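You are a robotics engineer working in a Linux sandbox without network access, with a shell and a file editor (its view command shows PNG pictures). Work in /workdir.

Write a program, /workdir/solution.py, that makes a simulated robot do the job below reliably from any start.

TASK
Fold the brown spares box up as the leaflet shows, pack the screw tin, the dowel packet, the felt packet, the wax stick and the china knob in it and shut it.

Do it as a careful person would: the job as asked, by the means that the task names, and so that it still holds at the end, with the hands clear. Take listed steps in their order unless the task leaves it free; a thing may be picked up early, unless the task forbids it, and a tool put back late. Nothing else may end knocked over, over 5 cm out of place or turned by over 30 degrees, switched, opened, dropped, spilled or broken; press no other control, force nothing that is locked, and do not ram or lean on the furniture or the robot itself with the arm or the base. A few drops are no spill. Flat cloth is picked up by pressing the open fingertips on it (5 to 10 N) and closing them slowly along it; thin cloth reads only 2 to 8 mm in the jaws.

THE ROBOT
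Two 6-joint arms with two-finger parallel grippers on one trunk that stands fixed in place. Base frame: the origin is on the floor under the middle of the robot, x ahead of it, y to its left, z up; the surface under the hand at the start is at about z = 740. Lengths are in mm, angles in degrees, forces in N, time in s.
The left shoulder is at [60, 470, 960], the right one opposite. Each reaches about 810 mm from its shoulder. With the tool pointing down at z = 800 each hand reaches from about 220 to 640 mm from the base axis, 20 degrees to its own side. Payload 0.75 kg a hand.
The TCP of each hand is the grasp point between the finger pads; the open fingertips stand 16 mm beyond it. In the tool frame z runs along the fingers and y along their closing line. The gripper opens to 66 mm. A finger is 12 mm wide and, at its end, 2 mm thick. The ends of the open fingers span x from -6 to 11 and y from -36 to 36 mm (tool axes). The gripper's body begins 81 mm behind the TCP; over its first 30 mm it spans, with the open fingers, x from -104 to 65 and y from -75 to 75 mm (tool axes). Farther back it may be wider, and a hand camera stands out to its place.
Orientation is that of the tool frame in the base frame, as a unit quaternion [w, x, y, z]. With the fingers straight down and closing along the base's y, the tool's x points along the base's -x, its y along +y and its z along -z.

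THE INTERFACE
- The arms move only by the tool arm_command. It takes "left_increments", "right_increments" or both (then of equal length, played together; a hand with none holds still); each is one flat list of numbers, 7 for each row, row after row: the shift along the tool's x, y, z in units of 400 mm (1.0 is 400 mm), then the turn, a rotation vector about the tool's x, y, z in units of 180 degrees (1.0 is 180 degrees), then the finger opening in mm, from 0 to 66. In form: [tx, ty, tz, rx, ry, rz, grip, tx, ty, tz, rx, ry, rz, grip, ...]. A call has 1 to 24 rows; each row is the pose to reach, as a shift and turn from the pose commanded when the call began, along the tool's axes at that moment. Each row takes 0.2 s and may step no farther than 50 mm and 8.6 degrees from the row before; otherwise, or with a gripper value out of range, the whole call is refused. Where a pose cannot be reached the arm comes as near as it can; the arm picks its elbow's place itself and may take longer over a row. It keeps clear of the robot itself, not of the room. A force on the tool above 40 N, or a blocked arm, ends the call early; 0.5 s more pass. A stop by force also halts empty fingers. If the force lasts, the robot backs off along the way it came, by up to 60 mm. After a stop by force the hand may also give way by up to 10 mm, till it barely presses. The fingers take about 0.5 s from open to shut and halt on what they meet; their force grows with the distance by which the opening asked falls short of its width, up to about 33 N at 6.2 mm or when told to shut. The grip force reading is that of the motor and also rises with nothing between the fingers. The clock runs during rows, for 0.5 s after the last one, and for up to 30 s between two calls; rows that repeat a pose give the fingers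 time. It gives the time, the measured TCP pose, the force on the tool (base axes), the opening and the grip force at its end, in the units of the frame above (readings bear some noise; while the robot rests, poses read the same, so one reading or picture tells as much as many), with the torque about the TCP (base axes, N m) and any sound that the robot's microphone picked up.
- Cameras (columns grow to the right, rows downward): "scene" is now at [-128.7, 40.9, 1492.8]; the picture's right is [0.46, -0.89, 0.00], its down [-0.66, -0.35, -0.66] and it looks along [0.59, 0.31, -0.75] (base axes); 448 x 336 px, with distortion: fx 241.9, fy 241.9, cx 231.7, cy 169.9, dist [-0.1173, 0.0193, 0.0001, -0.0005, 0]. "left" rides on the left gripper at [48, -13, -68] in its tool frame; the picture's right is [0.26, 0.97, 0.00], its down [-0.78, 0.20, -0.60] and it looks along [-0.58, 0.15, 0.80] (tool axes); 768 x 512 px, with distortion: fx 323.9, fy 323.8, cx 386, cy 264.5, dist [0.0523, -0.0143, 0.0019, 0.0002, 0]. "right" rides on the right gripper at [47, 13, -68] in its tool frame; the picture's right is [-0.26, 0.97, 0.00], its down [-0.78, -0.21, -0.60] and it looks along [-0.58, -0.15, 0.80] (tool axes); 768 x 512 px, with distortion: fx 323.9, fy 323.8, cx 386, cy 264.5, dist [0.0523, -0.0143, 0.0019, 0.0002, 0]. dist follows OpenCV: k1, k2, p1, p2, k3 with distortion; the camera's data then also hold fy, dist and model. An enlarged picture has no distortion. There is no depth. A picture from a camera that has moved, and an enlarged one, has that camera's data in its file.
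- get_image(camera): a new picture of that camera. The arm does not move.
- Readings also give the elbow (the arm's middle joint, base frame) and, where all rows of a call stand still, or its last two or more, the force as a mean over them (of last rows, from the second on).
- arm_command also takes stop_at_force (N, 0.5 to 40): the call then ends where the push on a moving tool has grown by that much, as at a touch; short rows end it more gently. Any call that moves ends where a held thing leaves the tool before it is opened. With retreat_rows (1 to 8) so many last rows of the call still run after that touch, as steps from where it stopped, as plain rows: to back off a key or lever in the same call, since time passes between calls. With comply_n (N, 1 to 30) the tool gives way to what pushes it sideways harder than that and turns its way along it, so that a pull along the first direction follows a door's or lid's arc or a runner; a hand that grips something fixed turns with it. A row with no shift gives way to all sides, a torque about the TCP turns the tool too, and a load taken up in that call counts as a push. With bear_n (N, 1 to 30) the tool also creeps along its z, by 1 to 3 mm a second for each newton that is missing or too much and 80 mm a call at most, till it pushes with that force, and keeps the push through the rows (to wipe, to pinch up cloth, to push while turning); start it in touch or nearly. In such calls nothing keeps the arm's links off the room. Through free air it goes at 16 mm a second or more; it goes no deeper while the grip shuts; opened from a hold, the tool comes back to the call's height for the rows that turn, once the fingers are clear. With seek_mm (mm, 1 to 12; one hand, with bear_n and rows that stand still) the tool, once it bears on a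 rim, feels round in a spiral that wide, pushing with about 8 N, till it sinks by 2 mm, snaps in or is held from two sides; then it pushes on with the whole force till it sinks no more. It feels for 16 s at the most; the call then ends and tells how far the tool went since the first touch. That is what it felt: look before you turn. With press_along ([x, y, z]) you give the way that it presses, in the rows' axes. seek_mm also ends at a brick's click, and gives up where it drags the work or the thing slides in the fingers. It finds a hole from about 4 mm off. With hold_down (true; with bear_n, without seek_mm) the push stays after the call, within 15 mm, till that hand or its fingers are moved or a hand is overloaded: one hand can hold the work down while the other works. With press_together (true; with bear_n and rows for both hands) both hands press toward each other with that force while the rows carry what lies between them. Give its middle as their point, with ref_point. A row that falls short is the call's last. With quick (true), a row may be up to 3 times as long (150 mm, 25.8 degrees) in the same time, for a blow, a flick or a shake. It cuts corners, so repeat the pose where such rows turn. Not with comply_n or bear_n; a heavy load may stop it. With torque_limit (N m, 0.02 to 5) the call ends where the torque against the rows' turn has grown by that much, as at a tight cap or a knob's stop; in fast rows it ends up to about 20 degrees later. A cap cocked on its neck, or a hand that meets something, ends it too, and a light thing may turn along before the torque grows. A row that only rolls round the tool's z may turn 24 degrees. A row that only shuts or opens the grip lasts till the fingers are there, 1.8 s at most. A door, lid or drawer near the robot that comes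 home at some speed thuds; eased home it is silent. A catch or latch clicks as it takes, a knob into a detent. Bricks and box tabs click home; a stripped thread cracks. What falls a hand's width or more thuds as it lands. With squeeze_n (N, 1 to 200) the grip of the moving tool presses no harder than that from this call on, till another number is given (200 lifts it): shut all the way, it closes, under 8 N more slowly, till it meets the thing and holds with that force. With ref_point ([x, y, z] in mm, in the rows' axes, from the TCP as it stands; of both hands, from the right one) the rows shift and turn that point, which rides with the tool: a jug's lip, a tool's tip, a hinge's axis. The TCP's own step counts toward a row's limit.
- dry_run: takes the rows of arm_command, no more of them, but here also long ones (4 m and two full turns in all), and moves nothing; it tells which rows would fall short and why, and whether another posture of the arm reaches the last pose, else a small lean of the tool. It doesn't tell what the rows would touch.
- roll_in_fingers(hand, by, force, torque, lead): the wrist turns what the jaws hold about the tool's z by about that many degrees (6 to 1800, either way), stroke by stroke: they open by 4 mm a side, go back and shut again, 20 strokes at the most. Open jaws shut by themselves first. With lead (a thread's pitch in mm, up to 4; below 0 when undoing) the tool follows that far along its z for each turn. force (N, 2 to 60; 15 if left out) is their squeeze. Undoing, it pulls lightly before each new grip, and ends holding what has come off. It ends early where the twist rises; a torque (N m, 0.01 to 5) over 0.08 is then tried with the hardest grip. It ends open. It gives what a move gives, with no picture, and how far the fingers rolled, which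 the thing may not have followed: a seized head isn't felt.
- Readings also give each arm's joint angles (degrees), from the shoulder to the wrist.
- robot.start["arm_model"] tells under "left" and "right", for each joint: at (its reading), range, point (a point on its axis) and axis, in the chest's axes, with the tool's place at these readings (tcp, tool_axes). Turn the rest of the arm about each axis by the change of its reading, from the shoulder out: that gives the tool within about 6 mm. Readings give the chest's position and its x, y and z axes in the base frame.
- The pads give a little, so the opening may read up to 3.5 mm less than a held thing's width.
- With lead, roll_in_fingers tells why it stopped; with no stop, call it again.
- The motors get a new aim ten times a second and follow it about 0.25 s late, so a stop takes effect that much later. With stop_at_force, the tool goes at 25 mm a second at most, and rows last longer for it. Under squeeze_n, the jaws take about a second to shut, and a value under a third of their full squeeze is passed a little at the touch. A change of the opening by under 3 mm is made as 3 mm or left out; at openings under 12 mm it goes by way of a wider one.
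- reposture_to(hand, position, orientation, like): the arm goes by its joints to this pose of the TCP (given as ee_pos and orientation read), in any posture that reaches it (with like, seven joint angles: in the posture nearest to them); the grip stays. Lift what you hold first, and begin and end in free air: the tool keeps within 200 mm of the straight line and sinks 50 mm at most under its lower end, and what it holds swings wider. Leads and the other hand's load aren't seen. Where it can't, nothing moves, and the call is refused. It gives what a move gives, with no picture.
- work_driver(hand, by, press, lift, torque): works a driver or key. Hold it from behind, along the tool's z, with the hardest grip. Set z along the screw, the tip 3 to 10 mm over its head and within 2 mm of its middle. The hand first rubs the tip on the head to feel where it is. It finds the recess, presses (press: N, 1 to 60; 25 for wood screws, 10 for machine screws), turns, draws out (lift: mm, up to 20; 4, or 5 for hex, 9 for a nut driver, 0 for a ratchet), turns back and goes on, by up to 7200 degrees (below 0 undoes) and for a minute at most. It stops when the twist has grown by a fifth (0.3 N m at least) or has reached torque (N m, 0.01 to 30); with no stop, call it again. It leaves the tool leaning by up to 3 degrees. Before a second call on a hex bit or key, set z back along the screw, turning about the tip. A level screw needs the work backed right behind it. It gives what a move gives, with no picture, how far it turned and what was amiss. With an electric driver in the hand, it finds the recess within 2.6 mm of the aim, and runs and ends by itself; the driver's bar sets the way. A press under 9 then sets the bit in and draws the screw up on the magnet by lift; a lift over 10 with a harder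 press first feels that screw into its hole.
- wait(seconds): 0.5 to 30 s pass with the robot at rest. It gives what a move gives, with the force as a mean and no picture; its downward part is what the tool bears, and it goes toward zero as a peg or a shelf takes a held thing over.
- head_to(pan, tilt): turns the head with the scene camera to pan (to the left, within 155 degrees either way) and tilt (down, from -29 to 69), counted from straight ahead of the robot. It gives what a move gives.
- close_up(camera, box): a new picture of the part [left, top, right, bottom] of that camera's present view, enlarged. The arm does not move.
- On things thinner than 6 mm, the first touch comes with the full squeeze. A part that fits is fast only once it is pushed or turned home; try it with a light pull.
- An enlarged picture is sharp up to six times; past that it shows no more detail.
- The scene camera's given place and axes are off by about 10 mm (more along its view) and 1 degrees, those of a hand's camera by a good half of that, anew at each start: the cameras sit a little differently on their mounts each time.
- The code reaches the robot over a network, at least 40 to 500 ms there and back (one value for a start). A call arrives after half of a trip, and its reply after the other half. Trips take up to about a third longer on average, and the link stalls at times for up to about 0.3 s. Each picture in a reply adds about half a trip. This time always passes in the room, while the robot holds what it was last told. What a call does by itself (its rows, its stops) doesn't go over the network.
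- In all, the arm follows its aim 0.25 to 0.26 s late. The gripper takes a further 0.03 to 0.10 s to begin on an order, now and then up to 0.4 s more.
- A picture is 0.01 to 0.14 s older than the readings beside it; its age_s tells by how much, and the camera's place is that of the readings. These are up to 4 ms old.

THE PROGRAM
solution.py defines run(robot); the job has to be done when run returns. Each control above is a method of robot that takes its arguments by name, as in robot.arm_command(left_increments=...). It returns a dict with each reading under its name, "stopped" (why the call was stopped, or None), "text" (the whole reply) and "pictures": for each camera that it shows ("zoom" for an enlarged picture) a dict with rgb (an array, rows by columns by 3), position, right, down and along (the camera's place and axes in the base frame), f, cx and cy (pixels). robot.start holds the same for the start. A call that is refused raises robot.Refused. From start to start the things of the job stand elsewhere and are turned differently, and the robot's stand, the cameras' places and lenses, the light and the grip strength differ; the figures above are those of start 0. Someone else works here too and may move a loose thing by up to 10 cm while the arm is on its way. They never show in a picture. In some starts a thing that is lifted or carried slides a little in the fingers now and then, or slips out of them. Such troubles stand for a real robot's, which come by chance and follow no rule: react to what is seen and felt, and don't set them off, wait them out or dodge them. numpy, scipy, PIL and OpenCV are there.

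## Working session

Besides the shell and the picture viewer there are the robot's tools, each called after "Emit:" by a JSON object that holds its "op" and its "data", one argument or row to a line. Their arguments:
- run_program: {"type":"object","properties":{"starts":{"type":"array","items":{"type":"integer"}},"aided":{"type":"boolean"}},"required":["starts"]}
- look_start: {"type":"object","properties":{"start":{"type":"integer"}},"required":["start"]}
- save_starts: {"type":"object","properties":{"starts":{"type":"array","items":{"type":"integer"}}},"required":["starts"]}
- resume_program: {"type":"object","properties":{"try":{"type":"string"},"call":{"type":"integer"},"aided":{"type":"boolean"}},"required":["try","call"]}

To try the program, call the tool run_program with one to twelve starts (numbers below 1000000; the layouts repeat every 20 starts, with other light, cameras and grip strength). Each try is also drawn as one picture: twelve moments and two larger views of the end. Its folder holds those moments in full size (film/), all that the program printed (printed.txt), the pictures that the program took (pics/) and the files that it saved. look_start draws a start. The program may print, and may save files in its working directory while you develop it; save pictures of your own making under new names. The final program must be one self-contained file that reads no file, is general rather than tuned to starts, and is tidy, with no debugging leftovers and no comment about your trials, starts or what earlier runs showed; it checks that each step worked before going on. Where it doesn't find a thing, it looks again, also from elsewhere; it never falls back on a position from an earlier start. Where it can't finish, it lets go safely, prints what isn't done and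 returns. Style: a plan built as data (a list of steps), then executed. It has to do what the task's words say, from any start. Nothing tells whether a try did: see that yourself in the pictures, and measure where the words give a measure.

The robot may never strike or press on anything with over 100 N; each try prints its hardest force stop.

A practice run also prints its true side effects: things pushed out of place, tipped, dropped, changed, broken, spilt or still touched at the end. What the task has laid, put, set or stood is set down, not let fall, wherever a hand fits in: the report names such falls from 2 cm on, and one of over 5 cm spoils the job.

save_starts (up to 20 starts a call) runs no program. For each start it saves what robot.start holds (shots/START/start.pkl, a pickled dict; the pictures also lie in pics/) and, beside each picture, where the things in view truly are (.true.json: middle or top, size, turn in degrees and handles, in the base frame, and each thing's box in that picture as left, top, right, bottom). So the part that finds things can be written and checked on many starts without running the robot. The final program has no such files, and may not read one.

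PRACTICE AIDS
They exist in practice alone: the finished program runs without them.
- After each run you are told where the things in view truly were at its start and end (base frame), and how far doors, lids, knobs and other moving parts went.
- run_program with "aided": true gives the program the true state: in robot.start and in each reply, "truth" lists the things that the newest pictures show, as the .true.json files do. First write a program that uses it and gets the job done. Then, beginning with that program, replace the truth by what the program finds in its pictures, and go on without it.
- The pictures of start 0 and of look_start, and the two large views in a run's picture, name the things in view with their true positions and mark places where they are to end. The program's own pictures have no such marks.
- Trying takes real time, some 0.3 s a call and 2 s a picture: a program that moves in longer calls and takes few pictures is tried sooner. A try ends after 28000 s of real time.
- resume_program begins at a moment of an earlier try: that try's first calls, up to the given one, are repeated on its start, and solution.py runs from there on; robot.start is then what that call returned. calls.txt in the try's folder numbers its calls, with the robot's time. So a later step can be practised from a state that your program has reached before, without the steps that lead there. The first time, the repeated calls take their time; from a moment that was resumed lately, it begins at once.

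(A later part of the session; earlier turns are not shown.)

```bash
cd /workdir && cat dev/f_fold.py
```

```text
# ---------------------------------------------------------------- folding

class Crease:
    """The upright plane across a crease that lies on the table: s runs outward from the crease, z up.

    The hand closes in that plane, turned either way round (1 or -1) and tilted out of it by some degrees.
    """

    def __init__(self, box, name, turn, tilt):
        _, point, way, outline = PANELS[name]
        self.box, self.name, self.turn, self.tilt = box, name, turn, tilt
        self.length = {'wall top': 60.2, 'front wall': 56.4 + ROLL * cs(box['wall top'])[0]}.get(
            name, ((np.array(outline) - point) @ way).max())
        self.deepest = 45 if name == 'wall top' else self.length + 3
        self.out = box.pose[:3, :3] @ (*way, 0)
        self.origin = apply(box.pose, (point[0], 222 if 'wing' in name else point[1], 5 * abs(cs(tilt)[1])))
        if name in ('wall top', 'front wall', 'lid flap'):
            self.origin += 10 * turn * np.cross(Z, self.out)

    def tool(self, lean, opening, tip, finger):
        """The pose with the inner (-1) or outer (1) fingertip at tip, the hand leaning inward."""
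        c, s = cs(lean)
        return at(frame(s * self.out - c * Z, self.out * self.turn) @ ry(self.tilt), TIP + Y * finger * self.turn * opening / 2,
                  self.origin + self.out * tip[0] + Z * tip[1])

    def read(self, arm, finger):
        p = apply(arm.now, TIP + Y * finger * self.turn * arm.width / 2) - self.origin
        return np.array([p @ self.out, p[2]])

    def edge(self, angle, side=1.5):
        """The flap's far edge, so much to the outer side of the card's middle."""
        return self.length * heading(angle) + side * heading(angle - 90)


def touch(arm, crease, lean, tip, finger):
    """Sets one fingertip down lightly and tells the height at which it is read there."""
    arm.path([crease.tool(lean, OPEN, (tip[0], tip[1] + 5), finger)], hold=0)
    arm.path([crease.tool(lean, OPEN, (tip[0], tip[1] - 1), finger)], mm=2, push=-Z * 6, hold=2)
    return crease.read(arm, finger)[1]


def lift(arm, c, by=42, press=16):
    """Starts a flat flap: one finger pins the card behind the crease, the other takes the flap up by its edge."""
    n = c.length
    arm.travel(c.tool(2, OPEN, (n + 5 - OPEN, 70), -1))
    on_card = touch(arm, c, 2, (n + 1 - OPEN, 1.4), -1)
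    arm.path([c.tool(2, OPEN, (n + 1 - OPEN, 7), -1)], hold=0)
    on_table = touch(arm, c, -6, (n + 7, -1.4), 1)
    level = -math.degrees(math.asin(np.clip((on_card - on_table) / OPEN, -.1, .15)))
    arm.path([c.tool(-6, OPEN, (n + 7, on_table + .4), 1)])
    arm.path([c.tool(-6, OPEN, (n - 5, on_table + .4), 1)], mm=2)
    edge = c.read(arm, 1)[0]
    note(arm, '.e%.0f' % (edge - n))
    pin = np.array([edge - OPEN, on_card])
    arm.path([c.tool(lean, OPEN, (edge, on_table), 1) for lean in (-6, level - .4)], deg=2, push=-Z * 8)
    arm.path([(c.tool(level - .4, OPEN - 1, pin, -1), OPEN - 6)], hold=4, squeeze_n=7, push=-Z * 14)
    inside = arm.width + 1 - n
    note(arm, '.closed in%s out%s' % (c.read(arm, -1), c.read(arm, 1) - [n, 0]))

    def leaning(lean, up=0.0, opening=None):
        ca, sa = cs(lean - level)
        span = inside * ca + math.sqrt(max(0, n * n - (inside * sa) ** 2))
        return c.tool(lean, opening or span, pin + [0, up], -1), opening or span - 6
    arm.path([leaning(level + a) for a in (1, 2, 3.5)], hold=0, push=-Z * press, squeeze_n=7)
    note(arm, '.leant in%s out%s' % (c.read(arm, -1), c.read(arm, 1) - [n, 0]))
    arm.bear([leaning(a) for a in range(3, by + 1, 3)], press)
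    arm.wait(2)
    note(arm, 'L')
    arm.path([leaning(by * (1 - .7 * f), 8 * f, OPEN) for f in np.linspace(.1, 1, 6)], hold=0, squeeze_n=FULL_GRIP)
    arm.path([c.tool(0, OPEN, pin + [0, 65], -1)])


def squeeze_plan(c, start, pin, top, most=44):
    """Rows of (flap angle, lean, opening) while the outer finger folds the flap toward the pinning one."""
    height, rows = (c.edge(start) - pin)[1], []
    for angle in np.arange(start, max(start, top) + .1):
        v = c.edge(angle) - pin
        lean = bearing(v) - math.degrees(math.asin(min(1, height / np.linalg.norm(v))))
        if rows and angle > 70 + rows[-1][1]:
            lean = rows[-1][1] + .6
        if rows and lean > most and angle < most + 48:
            break
        lean = min(lean, most)
        across, flare = heading(lean), .098 * (v @ heading(lean + 90))
        if angle < 95 + lean:
            opening = v @ across - flare
        else:
            opening = (c.edge(angle, 0) - pin) @ heading(angle - 90) / (across @ heading(angle - 90))
        if rows and angle > 100 and (c.edge(angle, -1.5) - pin) @ across < -flare - 1:
            break
        rows.append((angle, lean, opening))
    kept = rows[:1]
    for row in rows[1:]:
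        if abs(row[1] - kept[-1][1]) >= 4 or abs(row[2] - kept[-1][2]) >= 3.2:
            kept.append(row)
    return np.array(kept + rows[-1:])


def squeeze(arm, c, start, top):
    """Folds a raised flap on, as far as top where the fingers allow it."""
    edge = c.edge(start)
    inside = OPEN + .098 * edge[1] - edge[0]
    shift = 3 if inside < c.deepest else 0
    pin = np.array([-min(inside - 1, c.deepest), 1.5])
    plan = squeeze_plan(c, start, pin, top if pin[0] < -28 else min(top, 122))
    pin[0] -= shift
    over = edge[0] + 7 - OPEN
    arm.travel(c.tool(-1, OPEN, (over, max(70, edge[1] + 12)), -1))
    arm.path([c.tool(-1, OPEN, (over, max(5, edge[1] - 8)), -1)], mm=15, hold=0)
    arm.path([c.tool(-1, OPEN, pin + [0, 3.5], -1)], mm=4)
    arm.path([c.tool(0, OPEN, pin, -1)], mm=2)
    arm.path([c.tool(0, OPEN, pin, -1)], push=-Z * 16)
    for part, grip in ((plan[plan[:, 0] < 100], 9), (plan[plan[:, 0] >= 100], 20)):
        arm.bear([(c.tool(lean, w - 2, pin, -1), max(0, w - 3)) for _, lean, w in part], 20, squeeze_n=grip)
    arm.wait(2)
    _, lean, w = plan[-1]
    note(arm, 'sq%.0f' % plan[-1][0])
    arm.path([(c.tool(lean * (1 - .75 * f), w + (OPEN - w) * f, pin, -1), w + (OPEN - w) * f)
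              for f in np.linspace(0, 1, 9)], hold=0, push=-Z * 8, squeeze_n=FULL_GRIP)
    arm.path([c.tool(lean * .2, OPEN, pin + [0, 15], -1), c.tool(0, OPEN, (max(-40, pin[0]), 70), -1)])


def ear_plan(box, name, top):
    """Rows of (pose, opening, ear angle) while one finger pins the base and the other sweeps the ear round."""
    side, (_, v0), (_, sv), outline = PANELS[name]
    su, start = np.sign(outline[0][0]), box[name] + np.clip(-box[name], 0, 10)
    turn, to_side = -su * sv, inv(box.panels()[side])

    def polar(radius, angle):
        return np.array([su * (HALF_U - radius * cs(angle)[1]), v0 + sv * radius * cs(angle)[0], 1.5])
    room = min(1, (64.5 - 53 * max(0, cs(box[side])[0])) / 70)
    pinned_at = min(start + min(50, math.degrees(math.asin(room))), 105)
    pin, rows = polar(70, pinned_at), []
    for angle in np.arange(start - 40, 170, 2.0):
        across = polar(np.interp(angle - pinned_at, (10, 50), (46, 44)), angle) - pin
        opening = np.linalg.norm(across)
        if opening > OPEN and angle > pinned_at:
            break
        if opening > OPEN + 1.5:
            continue
        opening, (c, s) = min(opening, OPEN), cs(2)
        R = frame(s * unit(across) - c * Z, across * turn) @ ry(np.interp(angle, (52, 80), (14, 0)))
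        T = box.pose @ at(R, (-1.7, -turn * opening / 2, 16), pin)
        F = apply(to_side @ T, np.concatenate([finger_corners(opening, turn, d)[4:] for d in range(2, 66, 3)]))
        radius = np.hypot(F[:, 2], F[:, 1] - v0)
        pushed = np.degrees(np.arctan2(F[:, 2], sv * (F[:, 1] - v0)) + 1.4 / radius)
        rows.append((T, opening, np.where(in_polygon(outline, np.column_stack([F[:, 0], v0 + sv * radius])), pushed, -99).max()))
        if rows[-1][2] >= top:
            break
    return turn, rows


def sweep_ear(arm, box, name, top, press=22):
    """Folds an ear of a standing side inward, as far as top where the arm allows it."""
    turn, plan = ear_plan(box, name, top)
    plan = list(itertools.takewhile(lambda row: arm.room(row[0]) > 5, plan))
    if not plan:
        raise Trouble(f'the {name} is out of reach')
    kept = plan[:1]
    for row in plan[1:]:
        if abs(row[1] - kept[-1][1]) >= 3.1 or gap(row[0], kept[-1][0])[1] > 5:
            kept.append(row)
    kept.append(plan[-1])
    T, opening, _ = plan[0]
    aside = T[:3, 1] * turn * [1, 1, 0] * (10 + .9 * np.clip(-box[name], 0, 10))
    arm.travel(moved(T, Z * 70 + aside), opening)
    arm.path([moved(T, Z * 32 + aside), moved(T, Z * 8)], mm=10, hold=0, squeeze_n=FULL_GRIP)
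    arm.path([T], mm=3)
    arm.path([T], push=-Z * press)
    arm.bear([row[:2] for row in kept], press)
    arm.wait(2)
    note(arm, 'ear%.0f' % plan[-1][2])
    arm.path([row[:2] for row in kept[::-1] if row[2] > .6 * plan[-1][2] - 15] or [arm.aim], push=-Z * 8, hold=0)
    arm.rise(75)


def roll_over(arm, c, spot=42, drag=10):
    """Draws the front wall upright by the inner wall, turns that down behind the ears and pinches its tabs home."""
    wall = c.box['front wall']
    roof = wall + c.box['wall top'] + c.box['inner wall']

    def on_roof(f):
        slope = roof + (180 - roof) * f
        return WALL * heading(wall + (90 - wall) * f) + spot * heading(slope) + 1.4 * heading(slope - 90) - [drag * f, 0]

    def drawing(f):
        opening = np.interp(f, (.5, .8, 1), (OPEN, 61, 53))
        return c.tool(-22, opening, on_roof(f), -1), opening
    arm.travel(c.tool(-22, OPEN, on_roof(0) + [10, 20], -1))
    arm.path([c.tool(-22, OPEN, on_roof(0) + [2, 3], -1)], mm=5, squeeze_n=FULL_GRIP)
    arm.path([drawing(f) for f in np.linspace(0, 1, 9)], mm=5, deg=3, hold=2)
    note(arm, '.roof')
    c = copy.copy(c)
    c.origin = c.origin - 14 * c.out
    turn_down(arm, c)
    pinch_tabs(arm, c)


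def turn_down(arm, c, radius=40):
    """Turns the inner wall down with one finger, while the other backs the front wall.

    The wall drags the ears in and sticks on top of them, so the finger eases off now and then and lets them spring back.
    """
    def turned(a):
        tip = np.array([-ROLL, WALL]) + radius * heading(180 + a) + 1.4 * heading(90 + a)
        span = np.array([2.2, min(36, tip[1])]) - tip
        return c.tool(bearing(span), np.linalg.norm(span), tip, -1), np.linalg.norm(span)
    arm.path([turned(13)], mm=4, deg=3, hold=0, push=-Z * 5)
    note(arm, '.down')
    arm.path([turned(0)], mm=4, deg=3, hold=0)
    note(arm, '.down^')
    reached = 2
    for _ in range(12):
        arm.path([turned(reached + 18)], mm=4, deg=3, hold=0, push=-Z * 5)
        reached = math.degrees(math.asin(min(1, (WALL + 1.4 - c.read(arm, -1)[1]) / radius)))
        note(arm, '.down%d' % reached)
        if reached > 42:
            break
        if np.linalg.norm(arm.force) > 16:
            arm.path([turned(reached - 3)], mm=4, deg=3, hold=0)
    arm.path([turned(55), turned(65)], mm=5, deg=3, hold=0)


def pinch_walls(arm, c, height):
    """Pinches the two front walls together.

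    The tabs dig into the base on their way. Rocking the hand lifts the inner wall and walks them on.
    """
    spot, opening = (2, height), min(25, arm.width + 6)
    arm.path([(c.tool(0, opening, (2, c.read(arm, 1)[1]), 1), opening)], mm=5, hold=2, squeeze_n=FULL_GRIP)
    arm.path([c.tool(0, opening, spot, 1)], mm=5, hold=0)
    arm.path([(c.tool(0, opening - 7, spot, 1), 0)], mm=5, hold=5)
    for _ in range(12):
        if arm.width < 10:
            break
        arm.path([c.tool(lean, arm.width, spot, 1) for lean in (-10, 4, 0)], deg=3, hold=3)
    note(arm, 'pinch%d' % _)


def pinch_tabs(arm, c):
    """Brings the tabs over their slots by a pinch at the foot, and draws them down with a light pinch from higher up."""
    pinch_walls(arm, c, 5)
    pinch_walls(arm, c, 13)
    arm.path([arm.aim], hold=3, squeeze_n=6)
    arm.path([moved(arm.aim, -7 * Z)], mm=2, hold=3, push=-Z * 8)
    note(arm, 'drawn')
    arm.path([(arm.aim, 40)], hold=2, squeeze_n=FULL_GRIP)
    note(arm, 'open')
    arm.rise(90)


def pinch_again(arm, c):
    """Comes down over a front wall whose inner wall is turned down already, and pinches the two."""
    clear = WALL * cs(c.box['front wall'])[0] + 12
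    arm.travel(c.tool(0, OPEN, (clear, 85), 1))
    arm.path([c.tool(0, OPEN, (clear, 13), 1)], mm=10, hold=0)
    pinch_tabs(arm, c)


def press_roll(arm, c):
    """Presses on top of the double wall, so that its tabs drop all the way into their slots."""
    spot = np.array([-ROLL + 1.5, WALL + CARD])
    arm.travel(c.tool(0, 0, spot + [0, 25], 1), 0)
    arm.path([c.tool(0, 0, spot + [0, 2], 1)], mm=6, hold=0, squeeze_n=FULL_GRIP)
    arm.path([c.tool(0, 0, spot - [0, 1], 1)], mm=2, push=-Z * 14, hold=4)
    note(arm, 'press')
    arm.rise(40)


def take_wall(arm, c, height=25):
    """Pinches a standing wall, leaving it at its slant. Gives the hand's pose in the box's frame."""
    slant = np.clip(c.box[c.name], 70, 90)
    middle = (-ROLL / 2 if c.name == 'front wall' else 0) + height * cs(slant)[0]
    over = middle + 15 * cs(c.box[c.name])[0]
    arm.travel(c.tool(0, 0, (over, 75), 1), 40)
    arm.path([c.tool(0, 0, (over, 35), 1), c.tool(slant - 90, 0, (middle, height), 1)], mm=12, hold=0)
    arm.close(arm.aim, 12)
    if arm.width > 14:
        raise Trouble(f'the {c.name} is not between the fingers')
    return inv(c.box.pose) @ arm.aim


def release_wall(arm):
    arm.path([(arm.aim, 36)], hold=2, squeeze_n=FULL_GRIP)
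    arm.rise(60)


def slide(arm, c, goal):
    """Slides the box over the table by one of its walls."""
    hold = take_wall(arm, c)
    arm.path([goal.pose @ hold], mm=15, deg=3)
    release_wall(arm)


def tip_up(arm, c):
    """Creases the back wall, which lies on the table, by tipping the box over it and back.

    The box levers the fingers apart, so they take the front wall at its foot.
    """
    hold = take_wall(arm, c, 8)
    arm.path([(arm.aim, 0)], squeeze_n=FULL_GRIP)
    hinge = np.array([0, HALF_V, 0])
    way = [c.box.pose @ at(rx(-a), hinge, hinge - Z * min(3, .15 * a)) @ hold for a in range(0, 91, 5)]
    arm.path(way[1:], hold=0)
    arm.path(way[::-1])
    release_wall(arm)


def on_lid(wall, lid, radius=LID):
    """A point on the lid's outer face, in the plane across the back wall's crease."""
    return WALL * heading(wall) + radius * heading(wall + lid) + CARD / 2 * heading(wall + lid - 90)


def shut_lid(arm, c):
    """Raises the lid with one finger, and with the other bends its flap and leads it in behind the front wall.

    From the upright on, the second finger bears down on the flap: the box would slide away otherwise.
    """
    def pushing(lean, wall, lid, radius):
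        return c.tool(lean, OPEN, on_lid(wall, lid, radius), 1), OPEN

    def pinching(wall, lid, flap, radius=132, down=33):
        back, normal = on_lid(wall, lid, radius), wall + lid - 90
        corner = on_lid(wall, lid) - CARD / 2 * (heading(normal) - heading(normal + flap))
        span = back - corner - down * heading(wall + lid + flap)
        opening = min(OPEN, np.linalg.norm(span))
        return c.tool(bearing(span), opening, back, 1), opening

    wall, lid, flap = (c.box[name] for name in ('back wall', 'lid', 'lid flap'))
    end, bent = on_lid(wall, lid), lid + 12
    upright = max(wall, 92 - bent)
    arm.travel(c.tool(-15, OPEN, end + [30, 60], 1), height=TABLE + 260)
    arm.path([c.tool(-20, OPEN, end + [5, -22], 1)], squeeze_n=FULL_GRIP)
    stages = [
        [c.tool(-20, OPEN, on_lid(a, lid + 6) - [8, 18], 1) for a in np.linspace(wall, max(wall, 48 - lid), 3)],
        [pushing(lean, max(wall, upright - short), bent, 138) for lean, short in ((-22, 22), (-34, 11), (-44, 0))],
        [pinching(upright, bent, flap - 16, 139, 38), pinching(upright, bent, flap, 139, 35)],
        [pinching(upright, bent + 4, 90, 138)],
        [pinching(upright + (90 - upright) * f ** 3, bent + 4 + (57 - bent) * f, 95, 138 - 6 * f) for f in np.linspace(.2, 1, 5)],
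        [pinching(90, *row) for row in ((63, 103), (64.5, 110), (66, 117), (66, 117))],
        [pinching(90, a, 117) for a in (69, 72, 76)],
        [pushing(15, 90, 77, 132)] * 2 + [pushing(8, 90, a, 132) for a in (83, 91, 91, 91)],
    ]
    for points in stages:
        arm.path(points, mm=10, deg=4, hold=0)
        note(arm, '.stage')
    arm.path([moved(arm.aim, Z * 100)], mm=8)


def press_lid(arm, c):
    """Presses a lid home whose flap is behind the front wall already."""
    arm.travel(c.tool(8, OPEN, on_lid(90, min(c.box['lid'], 88) - 10, 132), 1))
    arm.path([c.tool(8, OPEN, on_lid(90, 91, 132), 1)], mm=8, hold=3)
    arm.rise(60)
```

```bash
cd /workdir && cat dev/e_zparts.py dev/f_zpack.py dev/h_dev.py; cat b.sh bf.py
```

```text
# ---------------------------------------------------------------- finding the parts

TRAY_FLOOR = 4.0
# Length, width and corner radius; the heights of the upright sides' foot and top;
# hue, its spread, the least saturation, and the least brightness as a share of the table's.
SHAPES = {
    'screw tin': (49, 49, 24.5, 0, 19, (3, 12, 60, .4)),
    'dowel packet': (60, 34, 0, 0, 18, (120, 45, 25, .3)),
    'felt packet': (40, 40, 0, 0, 17, (217, 25, 25, .3)),
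    'wax stick': (62, 22, 0, 0, 17, (30, 10, 75, .75)),
    'china knob': (33, 33, 16.5, 17, 21, None),
    'tray': (250, 200, 10, 4, 6, None),
    'walls': (193, 160, 0, 0, 53, None),
}
HOLLOW = ('tray', 'walls')


class Part:
    """A thing with upright sides that stands on the tray, or about as high."""

    def __init__(self, name, x, y, yaw=0.0):
        self.name, self.x, self.y, self.yaw = name, x, y, yaw
        self.length, self.width, self.radius, self.foot, self.top, self.colour = SHAPES[name]
        self.round = self.length == 2 * self.radius
        self.pose = pose(rz(yaw), (x, y, TABLE + TRAY_FLOOR))

    def placed(self, x, y, yaw):
        return Part(self.name, x, y, yaw)

    def ring(self, height=0.0):
        half = np.array([self.length, self.width]) / 2 - self.radius
        angles = np.arange(7.5, 360, 15) if self.radius else (45, 135, 225, 315)
        return apply(self.pose, [(*(np.sign(heading(a)) * half + self.radius * heading(a)), height) for a in angles])

    def distance(self, P):
        """How far points lie from the thing (from its rim if it is hollow), seen from above."""
        d = np.abs(apply(inv(self.pose), P)[..., :2]) - (np.array([self.length, self.width]) / 2 - self.radius)
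        outside = np.linalg.norm(np.maximum(d, 0), axis=-1) + np.minimum(d.max(-1), 0) - self.radius
        return np.abs(outside + 2) - 2 if self.name in HOLLOW else outside

    def edges(self, view):
        """Points on the silhouette in a view, their normals in the picture, and that none is of card against table."""
        C, camera = np.concatenate([self.ring(self.foot), self.ring(self.top)]), view.camera
        hull = C[cv2.convexHull(view.pixels(C, camera).astype(np.float32), returnPoints=False)[:, 0]]
        P, along = [], []
        for a, b in zip(hull, np.roll(hull, -1, 0)):
            n = math.ceil(np.linalg.norm(b - a) / 5)
            P += [a + (b - a) * (i + .5) / n for i in range(n)]
            along += [unit(b - a)] * n
        P = np.array(P)
        normal = unit(view.pixels(P + .2 * np.array(along), camera) - view.pixels(P, camera))[:, ::-1] * [1, -1]
        return P, normal, np.zeros(len(P), bool)

    def tint(self, view):
        """How much each pixel has the part's colour, from 0 to 1."""
        hue, saturation, value = cv2.split(cv2.cvtColor(blurred(view.rgb, 1), cv2.COLOR_RGB2HSV).astype(np.float32))
        if not self.colour:
            return np.clip((70 - saturation) / 25, 0, 1) * np.clip((value - blurred(value, 25) + 12) / 16, 0, 1)
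        middle, spread, palest, darkest = self.colour
        bright = np.clip((value / np.percentile(value, 90) - darkest) / .15, 0, 1)
        return (np.abs(wrapped(2 * hue - middle)) < spread) * np.clip((saturation - palest) / 25, 0, 1) * bright


def mean_seen(views, P, value):
    """The mean of a measure over the points along P's first axis, in the views that show them."""
    total, count = 0, 1e-3 + .3 * len(P)
    for i, view in enumerate(views):
        uv = view.pixels(P)
        clear = sample(view.clear, uv)
        total, count = total + (value(i, uv) * clear).sum(0), count + clear.sum(0)
    return total / count


def outline_seen(views, part):
    """The share of the part's silhouette that the views bear out."""
    hits, tried = 0, 0
    for view in views:
        P, normal, bare = part.edges(view)
        uv = view.pixels(P)
        hits += view.nearest_edge(uv, normal, 2.5, bare)[1].sum()
        tried += (sample(view.clear, uv) > .99).sum()
    return hits / max(tried, .6 * len(P) * min(2, len(views)))


def find_part(views, near, reach, others=()):
    """Looks for a part round a place. Gives it, and how sure that is from 0 to 1."""
    tints = [near.tint(view) for view in views]
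    shifts = grid(reach, 3)
    spots = near.pose[:3, 3] + Z * near.top + shifts
    patch = grid(10, 5)[:, None]
    halo = (near.length / 2 + 10) * np.array([[(*heading(a), 0)] for a in range(0, 360, 20)])

    def coloured(P):
        return mean_seen(views, P, lambda i, uv: sample(tints[i], uv))

    def marked(i, uv):
        return np.linalg.norm(sample(views[i].smoothed(1.5), uv)[..., 2:], axis=-1)
    score = coloured(patch + spots)
    if near.round:
        score *= np.clip(place_scores(views, near, shifts, 3) / 20, 0, None)
    else:
        score *= np.clip(1 - 2 * coloured(halo + spots), .2, 1)
    for other in others:
        score[other.distance(spots) < near.width / 2 - 4] = 0
        if other.name == 'tray':
            score[~in_polygon(other.ring()[:, :2], spots)] *= .5
    best = (near, 0)
    for _ in range(6):
        spot = spots[score.argmax()]
        score[np.linalg.norm(spots - spot, axis=1) < 30] = 0
        part = search_place(views, near.placed(*spot[:2], 0), 21, [0] if near.round else np.arange(0, 180, 7.5), 3)
        part = search_place(views, part, 3, [0] if near.round else np.arange(-4, 5, 2), 1)
        top = patch + apply(part.pose, Z * part.top)
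        sure = outline_seen(views, part) * min(1, 4 * coloured(top)[0])
        sure *= all(other.distance(part.pose[:3, 3]) > part.width / 2 - 6 for other in others)
        if not part.colour:
            sure *= np.clip(1.4 - 2 * mean_seen(views, (top + top.mean(0)) / 2, marked)[0], 0, 1)
        best = max(best, (part, sure), key=lambda result: result[1])
    return best


def find_tray(views, near, reach):
    """Finds the tray by its edges, then sets its outline where its grey meets the table's yellow."""
    tray = search_place(views, near, reach, np.arange(0, 180, 4), 8)
    shifts, turns = grid(12, 1), np.arange(-4, 4.1, .5)
    score = np.zeros((len(turns), len(shifts)))
    for view in views:
        yellow = view.log[..., 0] - view.log[..., 2]
        for i, turn in enumerate(turns):
            P, normal, _ = tray.placed(tray.x, tray.y, tray.yaw + turn).edges(view)
            uv, aside = view.pixels(P[::2, None] + shifts), 2 * normal[::2, None]
            contrast = np.clip(sample(yellow, uv + aside) - sample(yellow, uv - aside), -.2, .2)
            score[i] += (contrast * sample(view.clear, uv)).sum(0)
    i, j = np.unravel_index(score.argmax(), score.shape)
    tray = tray.placed(tray.x + shifts[j, 0], tray.y + shifts[j, 1], tray.yaw + turns[i])
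    return tray, outline_seen(views, tray)


# ---------------------------------------------------------------- packing

GRASP_HEIGHT = TABLE + TRAY_FLOOR + 1.5
OVER_PARTS, OVER_WALLS = 36, 66
GENTLE_GRIP = 8
# Where each part goes in the box, with its length toward the lid.
SPOTS = {'screw tin': (-38, 36), 'dowel packet': (46, 31), 'felt packet': (-43, -40), 'wax stick': (2, 0),
         'china knob': (45, -44)}


def walls_of(box):
    return Part('walls', box.x, box.y, box.yaw)


def clearance(T, opening, things):
    """The least level distance between the fingers and the things that stand as high as they do."""
    corners = [finger_corners(opening, sign, back)[4:] for sign in (-1, 1) for back in (0, 5, 12, 20, 35, 52)]
    P = apply(T, np.concatenate(corners + [(C + np.roll(C, 1, 0)) / 2 for C in corners]))
    return min([thing.distance(P)[P[:, 2] < thing.pose[2, 3] + thing.top + 2].min(initial=99) for thing in things] + [99])


def reaches_down(arm, T):
    return arm.room(T, moved(T, Z * (OVER_WALLS + 10))) > 4


def best_grasp(arm, part, things, most_pitch):
    """The hand's pose and opening that take the part across its width, as upright and as clear of the rest as can be."""
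    turns = range(0, 360, 15 if part.round else 90 if part.length == part.width else 180)
    options = []
    for turn, pitch, spare in itertools.product(turns, range(-most_pitch, most_pitch + 1, 5), (16, 9)):
        R = rz(part.yaw + turn) @ ry(pitch) @ DOWN
        T, opening = at(R, TIP, (part.x, part.y, GRASP_HEIGHT + .1 * abs(pitch))), min(OPEN, part.width + spare)
        twist = abs(wrapped(part.yaw + turn + 50))
        if twist < 100 and reaches_down(arm, T):
            room = clearance(T, opening, things)
            options.append((3 * min(room, 4) + spare / 2 - abs(pitch) / 2 - twist / 40, T, opening))
    return max(options, key=lambda option: option[0])[1:] if options else None


def free_spot(part, box, packed):
    """The part as it should lie in the box: at its own spot, or else at the nearest one that is free."""
    def cost(spot):
        there = part.placed(*apply(box.pose, spot)[:2], box.yaw - 90)
        hand = at(rz(there.yaw) @ DOWN, TIP, (there.x, there.y, GRASP_HEIGHT))
        room = min([clearance(hand, part.width + 8, packed)]
                   + [64 - abs(spot[0]) - part.width / 2, 61 - abs(spot[1]) - part.length / 2]
                   + [other.distance(there.ring()).min() for other in packed]
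                   + [there.distance(other.ring()).min() for other in packed])
        return math.dist(spot[:2], SPOTS[part.name]) - 40 * min(room, 0), there
    return min(map(cost, grid(88, 4) + (*SPOTS[part.name], 0)), key=lambda result: result[0])[1]


def nearer_spot(part, things):
    """The part at a free place that is better to reach."""
    def cost(there):
        room = min(thing.distance(there.ring()).min() for thing in things)
        return np.linalg.norm(there.pose[:3, 3] - shoulder('left')) - 30 * min(room, 16)
    return min((part.placed(part.x + dx, part.y + dy, part.yaw) for dx, dy, _ in grid(60, 6) + (-50, 70, 0)), key=cost)


def lies_in(part, box):
    """Whether the part is in the box and out of the way of the lid's wings and flap."""
    return (np.abs(apply(inv(box.pose), part.ring())[:, :2]) < (82, 69)).all()


def setting_down(grasp, goal):
    """The hand's pose that sets what it took at the grasp down as the goal lies."""
    R = rz(goal.yaw + 90 - bearing(grasp[:2, 1])) @ grasp[:3, :3]
    return at(R, TIP, (goal.x, goal.y, apply(grasp, TIP)[2] - 1))


def pick_up(arm, part, grasp, opening):
    """From above the grasp: goes down, closes gently and lifts the part over the others."""
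    arm.path([(moved(grasp, Z * 30), opening)], mm=15, hold=0)
    arm.path([grasp], mm=8)
    if arm.now[2, 3] > grasp[2, 3] + 6:
        raise Trouble(f'the fingers met something above the {part.name}')
    arm.close(grasp, GENTLE_GRIP)
    note(arm, 'held%.0f' % arm.width)
    if arm.width < 12:
        raise Trouble(f'the {part.name} is not between the fingers')
    arm.carrying = True


def carry(arm, grasp, goal, walls):
    """Takes what is held to the goal, as low as the way allows, and sets it down."""
    held, way = arm.width, [blend(grasp, goal, f) for f in np.linspace(0, 1, 17)]
    near = np.array([walls.distance(T[:3, 3]) < 75 for T in way])
    arm.path([moved(T, Z * (OVER_WALLS if high else OVER_PARTS)) for T, high in zip(way, near)], mm=20, hold=0)
    if arm.width < held - 8:
        raise Slipped('the hand is empty')
    arm.path([moved(goal, Z * 12)], mm=12, hold=0)
    arm.path([goal], mm=4)
    arm.carrying = False
    arm.path([(goal, min(OPEN, arm.width + 10))], hold=3, squeeze_n=FULL_GRIP)
    arm.path([moved(goal, Z * 25), moved(goal, Z * 90)], mm=12, hold=0)


def tray_shift(tray, box, edge):
    """How far the tray can be drawn toward the left shoulder before the table ends or the box is in the way."""
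    def gain(shift):
        ring = tray.ring() + shift
        free = ring[:, 0].min() > min(edge + 15, tray.ring()[:, 0].min() - 1) and ring[:, 1].max() < box.y - HALF_V - 35
        return -np.linalg.norm(tray.pose[:3, 3] + shift - shoulder('left')) - .2 * np.linalg.norm(shift) - 999 * (not free)
    return max(grid(70, 5) + (-60, 70, 0), key=gain)


def slide_tray(arm, tray, shift, things):
    """Slides the tray by its rim, held where the pull goes most nearly through its middle."""
    options = []
    for turn, along in itertools.product(range(0, 360, 90), range(-100, 101, 5)):
        half, out = np.roll([tray.length / 2, tray.width / 2], turn // 90), rz(tray.yaw + turn)
        arm_of = out @ (half[0] - 2, along, 0)
        T = at(rz(wrapped(tray.yaw + turn + 140, 180) - 50) @ DOWN, TIP, (*(tray.pose[:3, 3] + arm_of)[:2], GRASP_HEIGHT - .8))
        if abs(along) < half[1] - 20 and reaches_down(arm, T) and reaches_down(arm, moved(T, shift)):
            room = min(clearance(T, 20, things), 5)
            options.append((20 * room - np.linalg.norm(np.cross(arm_of, unit(shift))), T))
    if not options:
        raise Trouble("the tray's rim is out of reach")
    T = max(options, key=lambda option: option[0])[1]
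    arm.travel(moved(T, Z * 40), 20)
    arm.path([T], mm=8, squeeze_n=FULL_GRIP)
    arm.close(T, FULL_GRIP)
    note(arm, 'rim%.1f' % arm.width)
    arm.path([moved(T, shift)], mm=10)
    arm.path([(arm.aim, 20)], hold=2)
    arm.rise(70)


import pickle
np.set_printoptions(precision=1, suppress=True, linewidth=200)
def truth(r): return {t['name'].replace('brown spares box ', ''): t for t in r.get('truth', [])}
ANG = dict.fromkeys(HINGES, 0.0); GAUGE = [np.eye(4)]; LOG = []; SHOWN = {}; VERBOSE = []; MAXLOOK = 0
SHORT = {n: ''.join(w[0] for w in n.split()) + ('d' if n == 'lid' else '') for n in NAMES}
def true_box(T):
    for n, t in T.items():
        if n in ANG and 'now' in t: ANG[n] = t['now']
    PP = Box(0, 0, 0, ANG).panels(); A = []; W = []
    if 'brown spares box' in T: A.append((0, 0, 0)); W.append(T['brown spares box']['centre'])
    for n, t in T.items():
        if n in ANG and 'pivot' in t:
            par, a, way, poly = PANELS[n]
            if all(p in T for p in lineage(par)[:-1]) and 'ear' not in n and 'wing' not in n:
                A.append(apply(PP[n], (a[0], 0, 0) if way[0] else (0, a[1], 0))); W.append(t['pivot'])
    if not A: return None
    A, W = np.array(A, float)[:, :2], np.array(W, float)[:, :2]; a, w = A - A.mean(0), W - W.mean(0)
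    yaw = bearing([(a * w).sum(), (a[:, 0] * w[:, 1] - a[:, 1] * w[:, 0]).sum()]) if len(A) > 1 else T.get('brown spares box', {}).get('yaw', 0)
    B = pose(rz(yaw), (*(W.mean(0) - rz(yaw)[:2, :2] @ A.mean(0)), 741.4))
    for hidden, child in (('front wall', 'wall top'), ('back wall', 'lid')):
        if hidden not in T and child in T:
            q = apply(inv(B), T[child]['pivot']); ANG[hidden] = bearing([abs(q[1]) - 81.6, q[2]])
    B = GAUGE[0] @ B
    return Box(B[0, 3], B[1, 3], yaw_of(B), ANG)
def changes(b):
    out = ' '.join('%s=%.0f' % (SHORT[n], a) for n, a in b.angles.items() if abs(a - SHOWN.get(n, 0)) > 2.5)
    SHOWN.update({n: a for n, a in b.angles.items() if abs(a - SHOWN.get(n, 0)) > 2.5}); return out
def stance(c, best):
    if c.tilt or best < 15: print('[t%d m%.0f]' % (c.tilt, best + 1.5 * abs(c.tilt)), end='')
def note(arm, tag):
    if arm.robot is None: return
    b = true_box(truth(arm.reply)) if 'truth' in arm.reply else None
    if tag.startswith('.') and not any(tag.startswith(v) for v in VERBOSE): return
    heard = 'click ' if 'click' in arm.reply['text'] else ''
    if any(tag.startswith(v) for v in VERBOSE): print(tag, 'w%.0f' % arm.width, 'F%.0f' % np.linalg.norm(arm.force), b and 'y%.0f' % b.y, heard, end='')
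    else: print(tag, heard, end='')
    if b and VERBOSE and (any(tag.startswith(v) for v in VERBOSE) or tag[:4] in ('sq15', 'sq16', 'sq11', 'pinc')): print('(%s)' % changes(b), end=' ')
def flat(o):
    if isinstance(o, Box): return ('Box', o.x, o.y, o.yaw, o.angles)
    if isinstance(o, Part): return ('Part', o.name, o.x, o.y, o.yaw)
    if isinstance(o, dict): return {k: flat(v) for k, v in o.items()}
    return o.copy() if isinstance(o, (set, list)) else o
def unflat(o):
    if isinstance(o, tuple) and o[0] in ('Box', 'Part'): return globals()[o[0]](*o[1:])
    if isinstance(o, dict): return {k: unflat(v) for k, v in o.items()}
    return o
def dump(job):
    return dict(arm=dict(vars(job.arm), reply=None, robot=None), job=flat({k: v for k, v in vars(job).items() if k not in ('robot', 'arm')}), gauge=GAUGE[0], ang=dict(ANG), calls=CALLS[0])
CALLS = [0]
class Done(Exception): pass
class Counted:
    def __init__(s, robot): s.r = robot; s.start = robot.start; s.Refused = robot.Refused
    def __getattr__(s, n):
        def call(**kw): CALLS[0] += 1; return getattr(s.r, n)(**kw)
        return call
_heed = Arm.heed
def heed(self, reply):
    import traceback
    if reply['stopped'] and 'held thing' in reply['stopped']: print('~%s' % [f.name[:7] + str(f.lineno) for f in traceback.extract_stack()[:-1] if f.name not in ('path', 'send', 'bear', 'close', 'rise')][-1], end=' ')
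    elif reply['stopped']:
        print('STOP', [(f.name, f.lineno) for f in traceback.extract_stack()[-6:-2] if f.name not in ('path', 'send', 'attempt')], 'extra%.0f' % self.extra_press, self.force, np.array(reply['left_ft_force']), end=' ')
    return _heed(self, reply)
Arm.heed = heed
_picture = Job.picture
def picture(self):
    v = _picture(self); arm = self.arm; v.call = CALLS[0]; v.truth = {}
    if 'truth' in self.robot.start: arm.wait(.5); v.truth = truth(arm.reply)
    LOG.append(dict(kind='view', call=v.call, hand=arm.name, q=v.q, width=v.width, lens=v.lens, truth=v.truth, offset=arm.offset, shift=arm.shift, mount=arm.mount)); return v
Job.picture = picture
EST = dict.fromkeys(HINGES, 0.0)
LOOKS = [0]
def seen(job, views, box, found, ranges):
    LOOKS[0] += 1
    if MAXLOOK and LOOKS[0] > MAXLOOK: raise Trouble('stop')
    T = {}
    for w in views: T.update(w.truth)
    b = true_box(T) if T else None
    LOG.append(dict(kind='look', calls=[w.call for w in views], prior=vars(job.box), true=vars(b or box), est=vars(box), ranges=ranges, loose=set(job.loose), seen=list(T), state=dump(job)))
    out = ' '.join('%s=%.0f' % (SHORT[n], a) for n, a in box.angles.items() if abs(a - EST[n]) > 3.5 or n in ranges); EST.update({n: a for n, a in box.angles.items() if abs(a - EST[n]) > 3.5 or n in ranges})
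    if math.dist((box.x, box.y), (job.box.x, job.box.y)) > 8 or abs(box.yaw - job.box.yaw) > 3: out += ' B%+.0f%+.0f%+.0f' % (box.x - job.box.x, box.y - job.box.y, box.yaw - job.box.yaw)
    if found < .7: out += ' q%.2f' % found
    if b:
        bad = ' '.join('%s:%.0f/%.0f' % (SHORT[n], box[n], b[n]) for n in HINGES if n in T and abs(box[n] - b[n]) > (4 if n in ranges else 9) and not ('front ear' in n and n not in ranges))
        if math.dist((box.x, box.y), (b.x, b.y)) > 3: bad += ' xy%.0f,%.0f' % (box.x - b.x, box.y - b.y)
        if bad: out += ' ERR ' + bad
    print('>' + out, end='| ')
def seen_part(job, views, part, sure):
    T = {}
    for w in views: T.update(w.truth)
    t = T.get(part.name if part.name != 'tray' else 'flat grey tray'); e = t and math.dist(apply(GAUGE[0], t['centre'])[:2], (part.x, part.y))
    LOG.append(dict(kind='part', calls=[w.call for w in views], est=flat(part), sure=sure, true=t))
    print('%s%.1f%s' % (part.name[:2], sure, ' ERR%.0f' % e if t and e > 5 else ''), end=' ')
def run(robot):
    job = Job(Counted(robot)); start = 0
    if RESUME:
        s = [e for e in pickle.load(open('/workdir/runs/%s/log.pkl' % RESUME[0], 'rb')) if e['kind'] == 'step' and e['i'] == RESUME[1]][0]; start = s['i']; CALLS[0] = s['calls']
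        if 'arms' in s:
            s['arm'] = s['arms'][0]; mk = lambda d: ('Box', d['x'], d['y'], d['yaw'], d['angles']); s['job'] = dict(box=mk(s['box']), first=mk(s['first']), edge=s['edge'], loose={'left back ear', 'right back ear', 'back wall', 'lid', 'lid flap', 'left lid wing', 'right lid wing'})
        vars(job.arm).update(s['arm'], robot=job.robot, reply=robot.start); vars(job).update(unflat(s['job']))
        GAUGE[0] = s['gauge']; ANG.update(s['ang'])
        if len(RESUME) > 2:
            k = [e for e in pickle.load(open('/workdir/runs/%s/log.pkl' % RESUME[0], 'rb')) if e['kind'] == 'look'][RESUME[2]]; d = k['est']
            if 'state' in k: vars(job).update(unflat(k['state']['job']))
            job.box = Box(d['x'], d['y'], d['yaw'], d['angles']); job.loose = k['loose']; ANG.update(k['true']['angles']); CALLS[0] = k['calls'][-1] + 1
            job.arm.take(robot.start); job.arm.aim_q = job.arm.q; job.arm.grip = OPEN; job.arm.swing(job.arm.aim)
        SHOWN.update(ANG); EST.update(job.box.angles)
    try:
        for i, (what, step, *args) in list(enumerate(PLAN))[start:STOP]:
            LOG.append(dict(kind='step', i=i, **dump(job))); print('\n%d@%d' % (i, CALLS[0]), end=' ')
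            try: ok = step(job, *args)
            except (Trouble, robot.Refused, Done) as e: ok = False; print('RAISED', e)
            if what == 'calibrate the arm' and 'truth' in robot.start:
                T = {}
                for e in LOG: T.update(e.get('truth', {}))
                b = true_box(T); GAUGE[0] = job.box.pose @ inv(b.pose)
            if not ok: print('FAILED', what); break
        else: LOG.append(dict(kind='step', i=i + 1, **dump(job))); print('\n%d@%d' % (i + 1, CALLS[0]))
    finally: pickle.dump(LOG, open('log.pkl', 'wb'))
#!/bin/bash
cd /workdir; cat dev/[a-h]_*.py dev/x.py > solution.py; python3 -m py_compile solution.py
import glob,re
s=''.join(open(p).read().rstrip('\n')+'\n\n\n' for p in sorted(glob.glob('/workdir/dev/[a-g]_*.py'))+['/workdir/dev/z_run.py'])
s=re.sub(r'^ *(note|seen|seen_part|stance)\(.*\n','',s,flags=re.M)
s=re.sub(r'\n{4,}','\n\n\n',s).rstrip('\n')+'\n'
open('/workdir/solution.py','w').write(s); compile(s,'s','exec')
print(len(s.splitlines()),'lines; longest',max(map(len,s.splitlines())))
```

View /workdir/runs/134_start408/film.png

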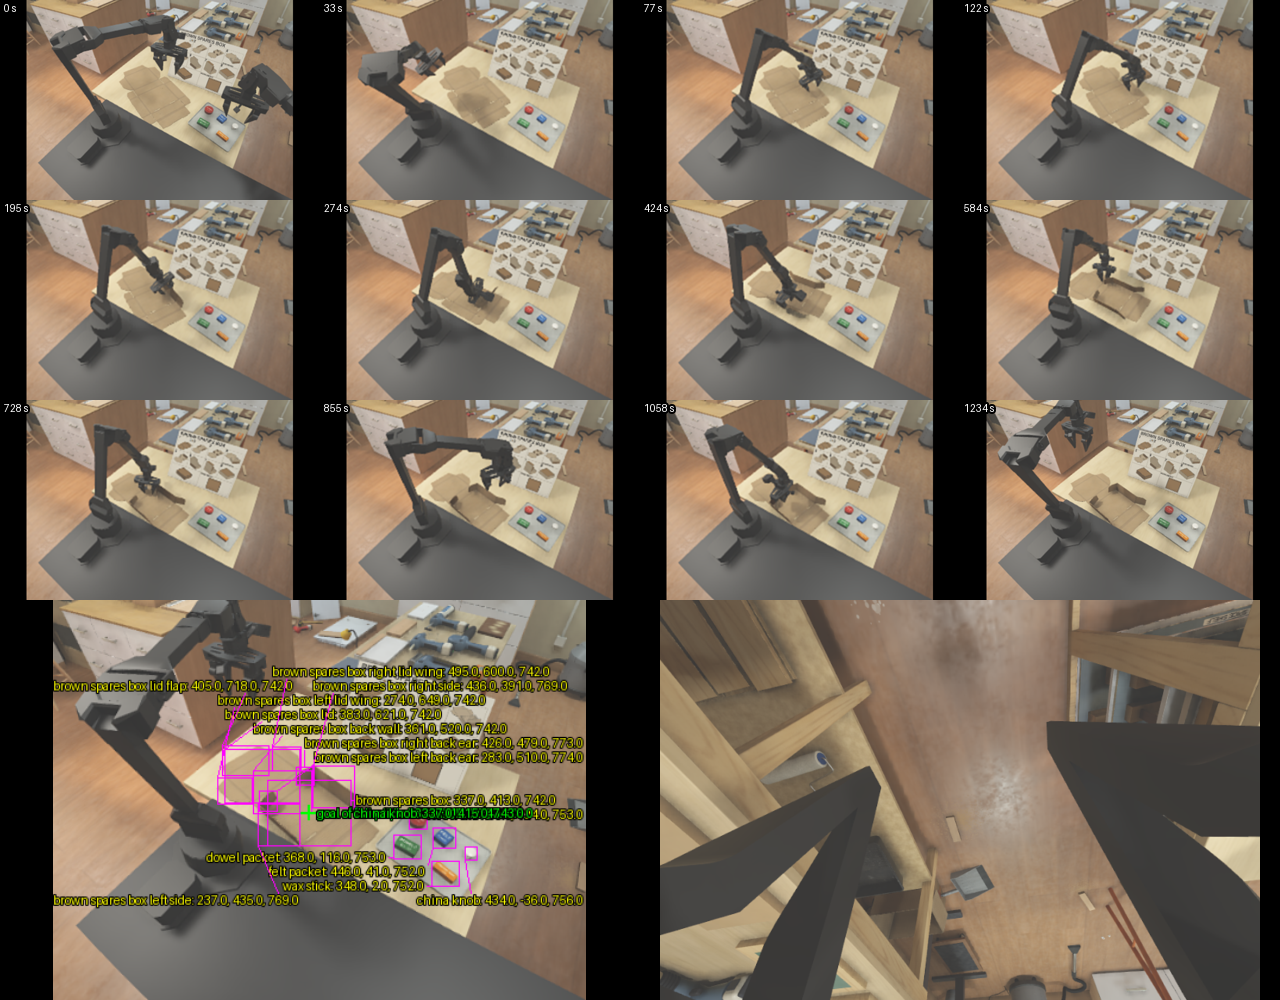

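View /workdir/runs/134_start409/film.png

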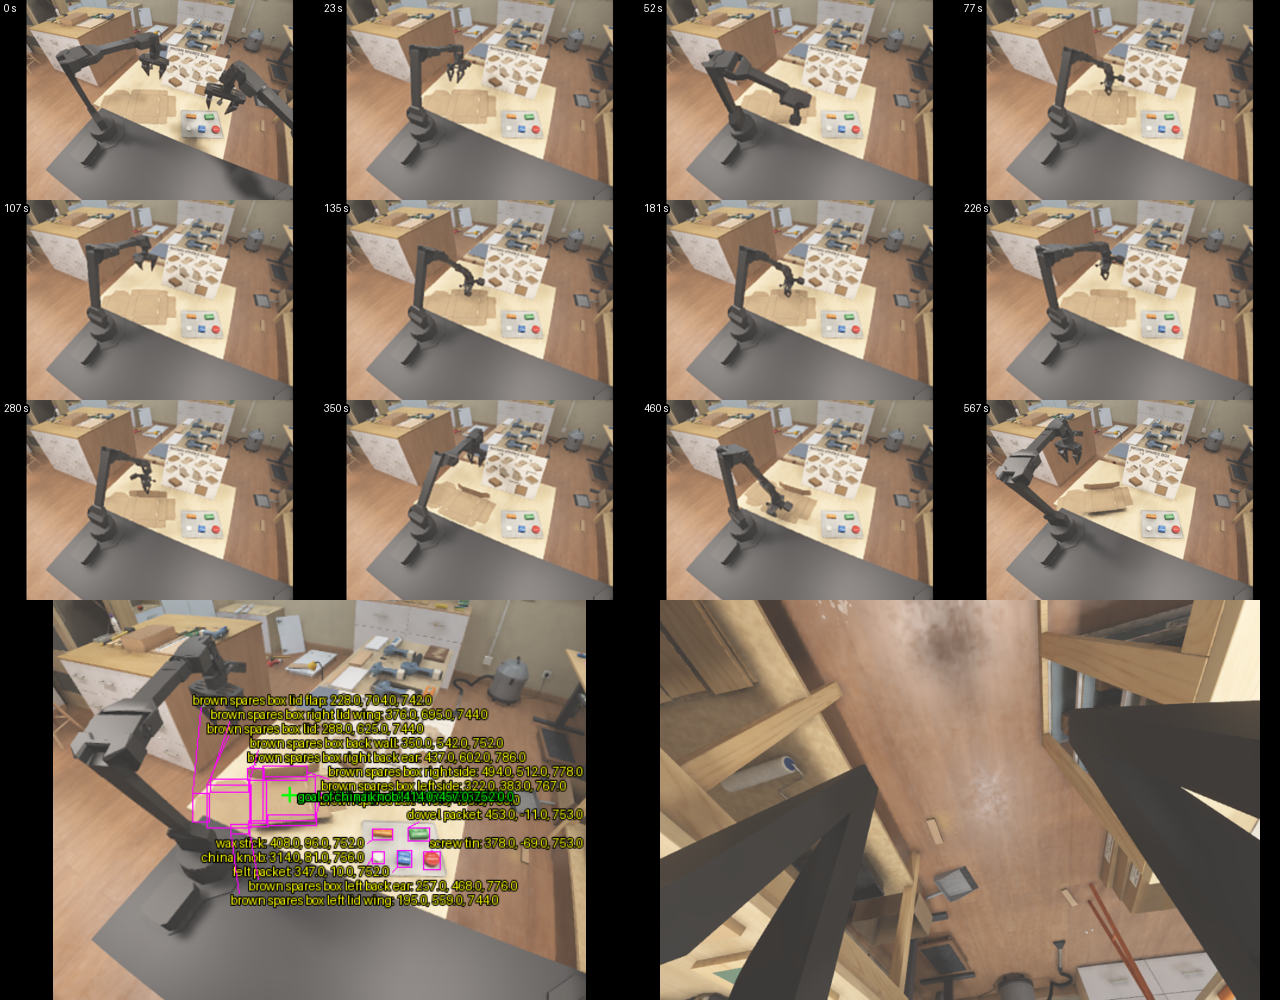

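```bash
cd /workdir && for s in 401 408 409; do echo == $s; cat runs/134_start$s/printed.txt | cut -c1-400; wc -l runs/134_start$s/calls.txt; ls runs/134_start$s/pics | wc -l; done; head -5 runs/134_start409/calls.txt; tail -60 runs/134_start401/calls.txt | cut -c1-200
```

```text
== 401
Traceback (most recent call last):
  File "solution.py", line 1801, in run
    if not step(job, *args):
           ~~~~^^^^^^^^^^^^
  File "solution.py", line 1737, in pack
    found = self.seek(name)
  File "solution.py", line 1697, in seek
    part, sure = find_part(views, near, reach, self.others(name))
                 ~~~~~~~~~^^^^^^^^^^^^^^^^^^^^^^^^^^^^^^^^^^^^^^^
  File "solution.py", line 929, in find_part
    score[other.distance(spots) < near.width / 2 - 4] = 0
    ~~~~~^^^^^^^^^^^^^^^^^^^^^^^^^^^^^^^^^^^^^^^^^^^^
TypeError: 'numpy.float64' object does not support item assignment
1319 runs/134_start401/calls.txt
386
== 408
Backing off from sweep_ear: stopped in row 2 (left hand): the force on the tool passed its limit at 40 N (the readings are from after the stop) (hand on the robot's body); the commanded pose is now the measured one
Backing off from sweep_ear: stopped in row 3 (left hand): the force on the tool passed its limit at 47 N (the readings are from after the stop) (hand on the robot's body); the commanded pose is now the measured one
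Backing off from sweep_ear: stopped in row 3 (left hand): the force on the tool passed its limit at 47 N (the readings are from after the stop) (hand on the robot's body); the commanded pose is now the measured one
Backing off from sweep_ear: stopped in row 2 (left hand): the force on the tool passed its limit at 40 N (the readings are from after the stop) (hand on the robot's body); the commanded pose is now the measured one
Not done: fold the left front ear in, fold the right front ear in, crease the top of the front wall, raise the front wall, square the left side, square the right side, roll the front wall over the ears, crease the flap, crease the left wing, crease the right wing, crease the back wall, find the parts, pack the screw tin, pack the dowel packet, pack the felt packet, pack the wax stick, pack the chi
783 runs/134_start408/calls.txt
262
== 409
Backing off from squeeze: stopped in row 2 (left hand): the force on the tool passed its limit at 46 N (the readings are from after the stop); the commanded pose is now the measured one
Backing off from travel: stopped (left hand): the arm was blocked (upper arm on something outside); the commanded pose is now the measured one
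Stopped: the box does not look as it should
Not done: raise the sides, fold the left back ear in, fold the right back ear in, fold the left front ear in, fold the right front ear in, crease the top of the front wall, raise the front wall, square the left side, square the right side, roll the front wall over the ears, crease the flap, crease the left wing, crease the right wing, crease the back wall, find the parts, pack the screw tin, pack 
338 runs/134_start409/calls.txt
116
1 2.2 s reposture_to
2 5.1 s reposture_to
3 6.3 s wait
4 6.5 s get_image
5 8.6 s arm_command
1260 1994.3 s arm_command
1261 1995.7 s arm_command
1262 1997.6 s arm_command
1263 1998.9 s arm_command
1264 2000.1 s arm_command
1265 2002.1 s reposture_to
1266 2003.2 s wait
1267 2003.4 s get_image
1268 2005.8 s reposture_to
1269 2007.0 s wait
1270 2007.1 s get_image
1271 2009.3 s reposture_to
1272 2010.4 s wait
1273 2010.6 s get_image
1274 2016.8 s reposture_to
1275 2018.1 s arm_command
1276 2019.2 s wait
1277 2019.4 s get_image
1278 2021.2 s arm_command
1279 2023.0 s arm_command
1280 2025.9 s arm_command
1281 2027.0 s wait
1282 2032.5 s arm_command
1283 2035.3 s arm_command
1284 2037.2 s arm_command
1285 2038.6 s arm_command
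1286 2040.1 s arm_command
1287 2042.6 s arm_command
1288 2043.8 s arm_command
1289 2044.9 s reposture_to
1290 2046.1 s wait
1291 2046.2 s get_image
1292 2048.4 s reposture_to
1293 2049.6 s wait
1294 2049.7 s get_image
1295 2051.9 s reposture_to
1296 2053.1 s arm_command
1297 2054.3 s wait
1298 2054.4 s get_image
1299 2056.9 s arm_command
1300 2058.6 s arm_command
1301 2061.4 s arm_command
1302 2062.6 s wait
1303 2068.1 s arm_command
1304 2070.7 s arm_command
1305 2072.4 s arm_command
1306 2073.8 s arm_command
1307 2075.3 s arm_command
1308 2077.7 s arm_command
1309 2079.0 s arm_command
1310 2080.1 s reposture_to
1311 2081.2 s wait
1312 2081.3 s get_image
1313 2083.6 s reposture_to
1314 2084.7 s wait
1315 2084.9 s get_image
1316 2087.8 s reposture_to
1317 2089.2 s arm_command
1318 2090.4 s wait
1319 2090.5 s get_image
```

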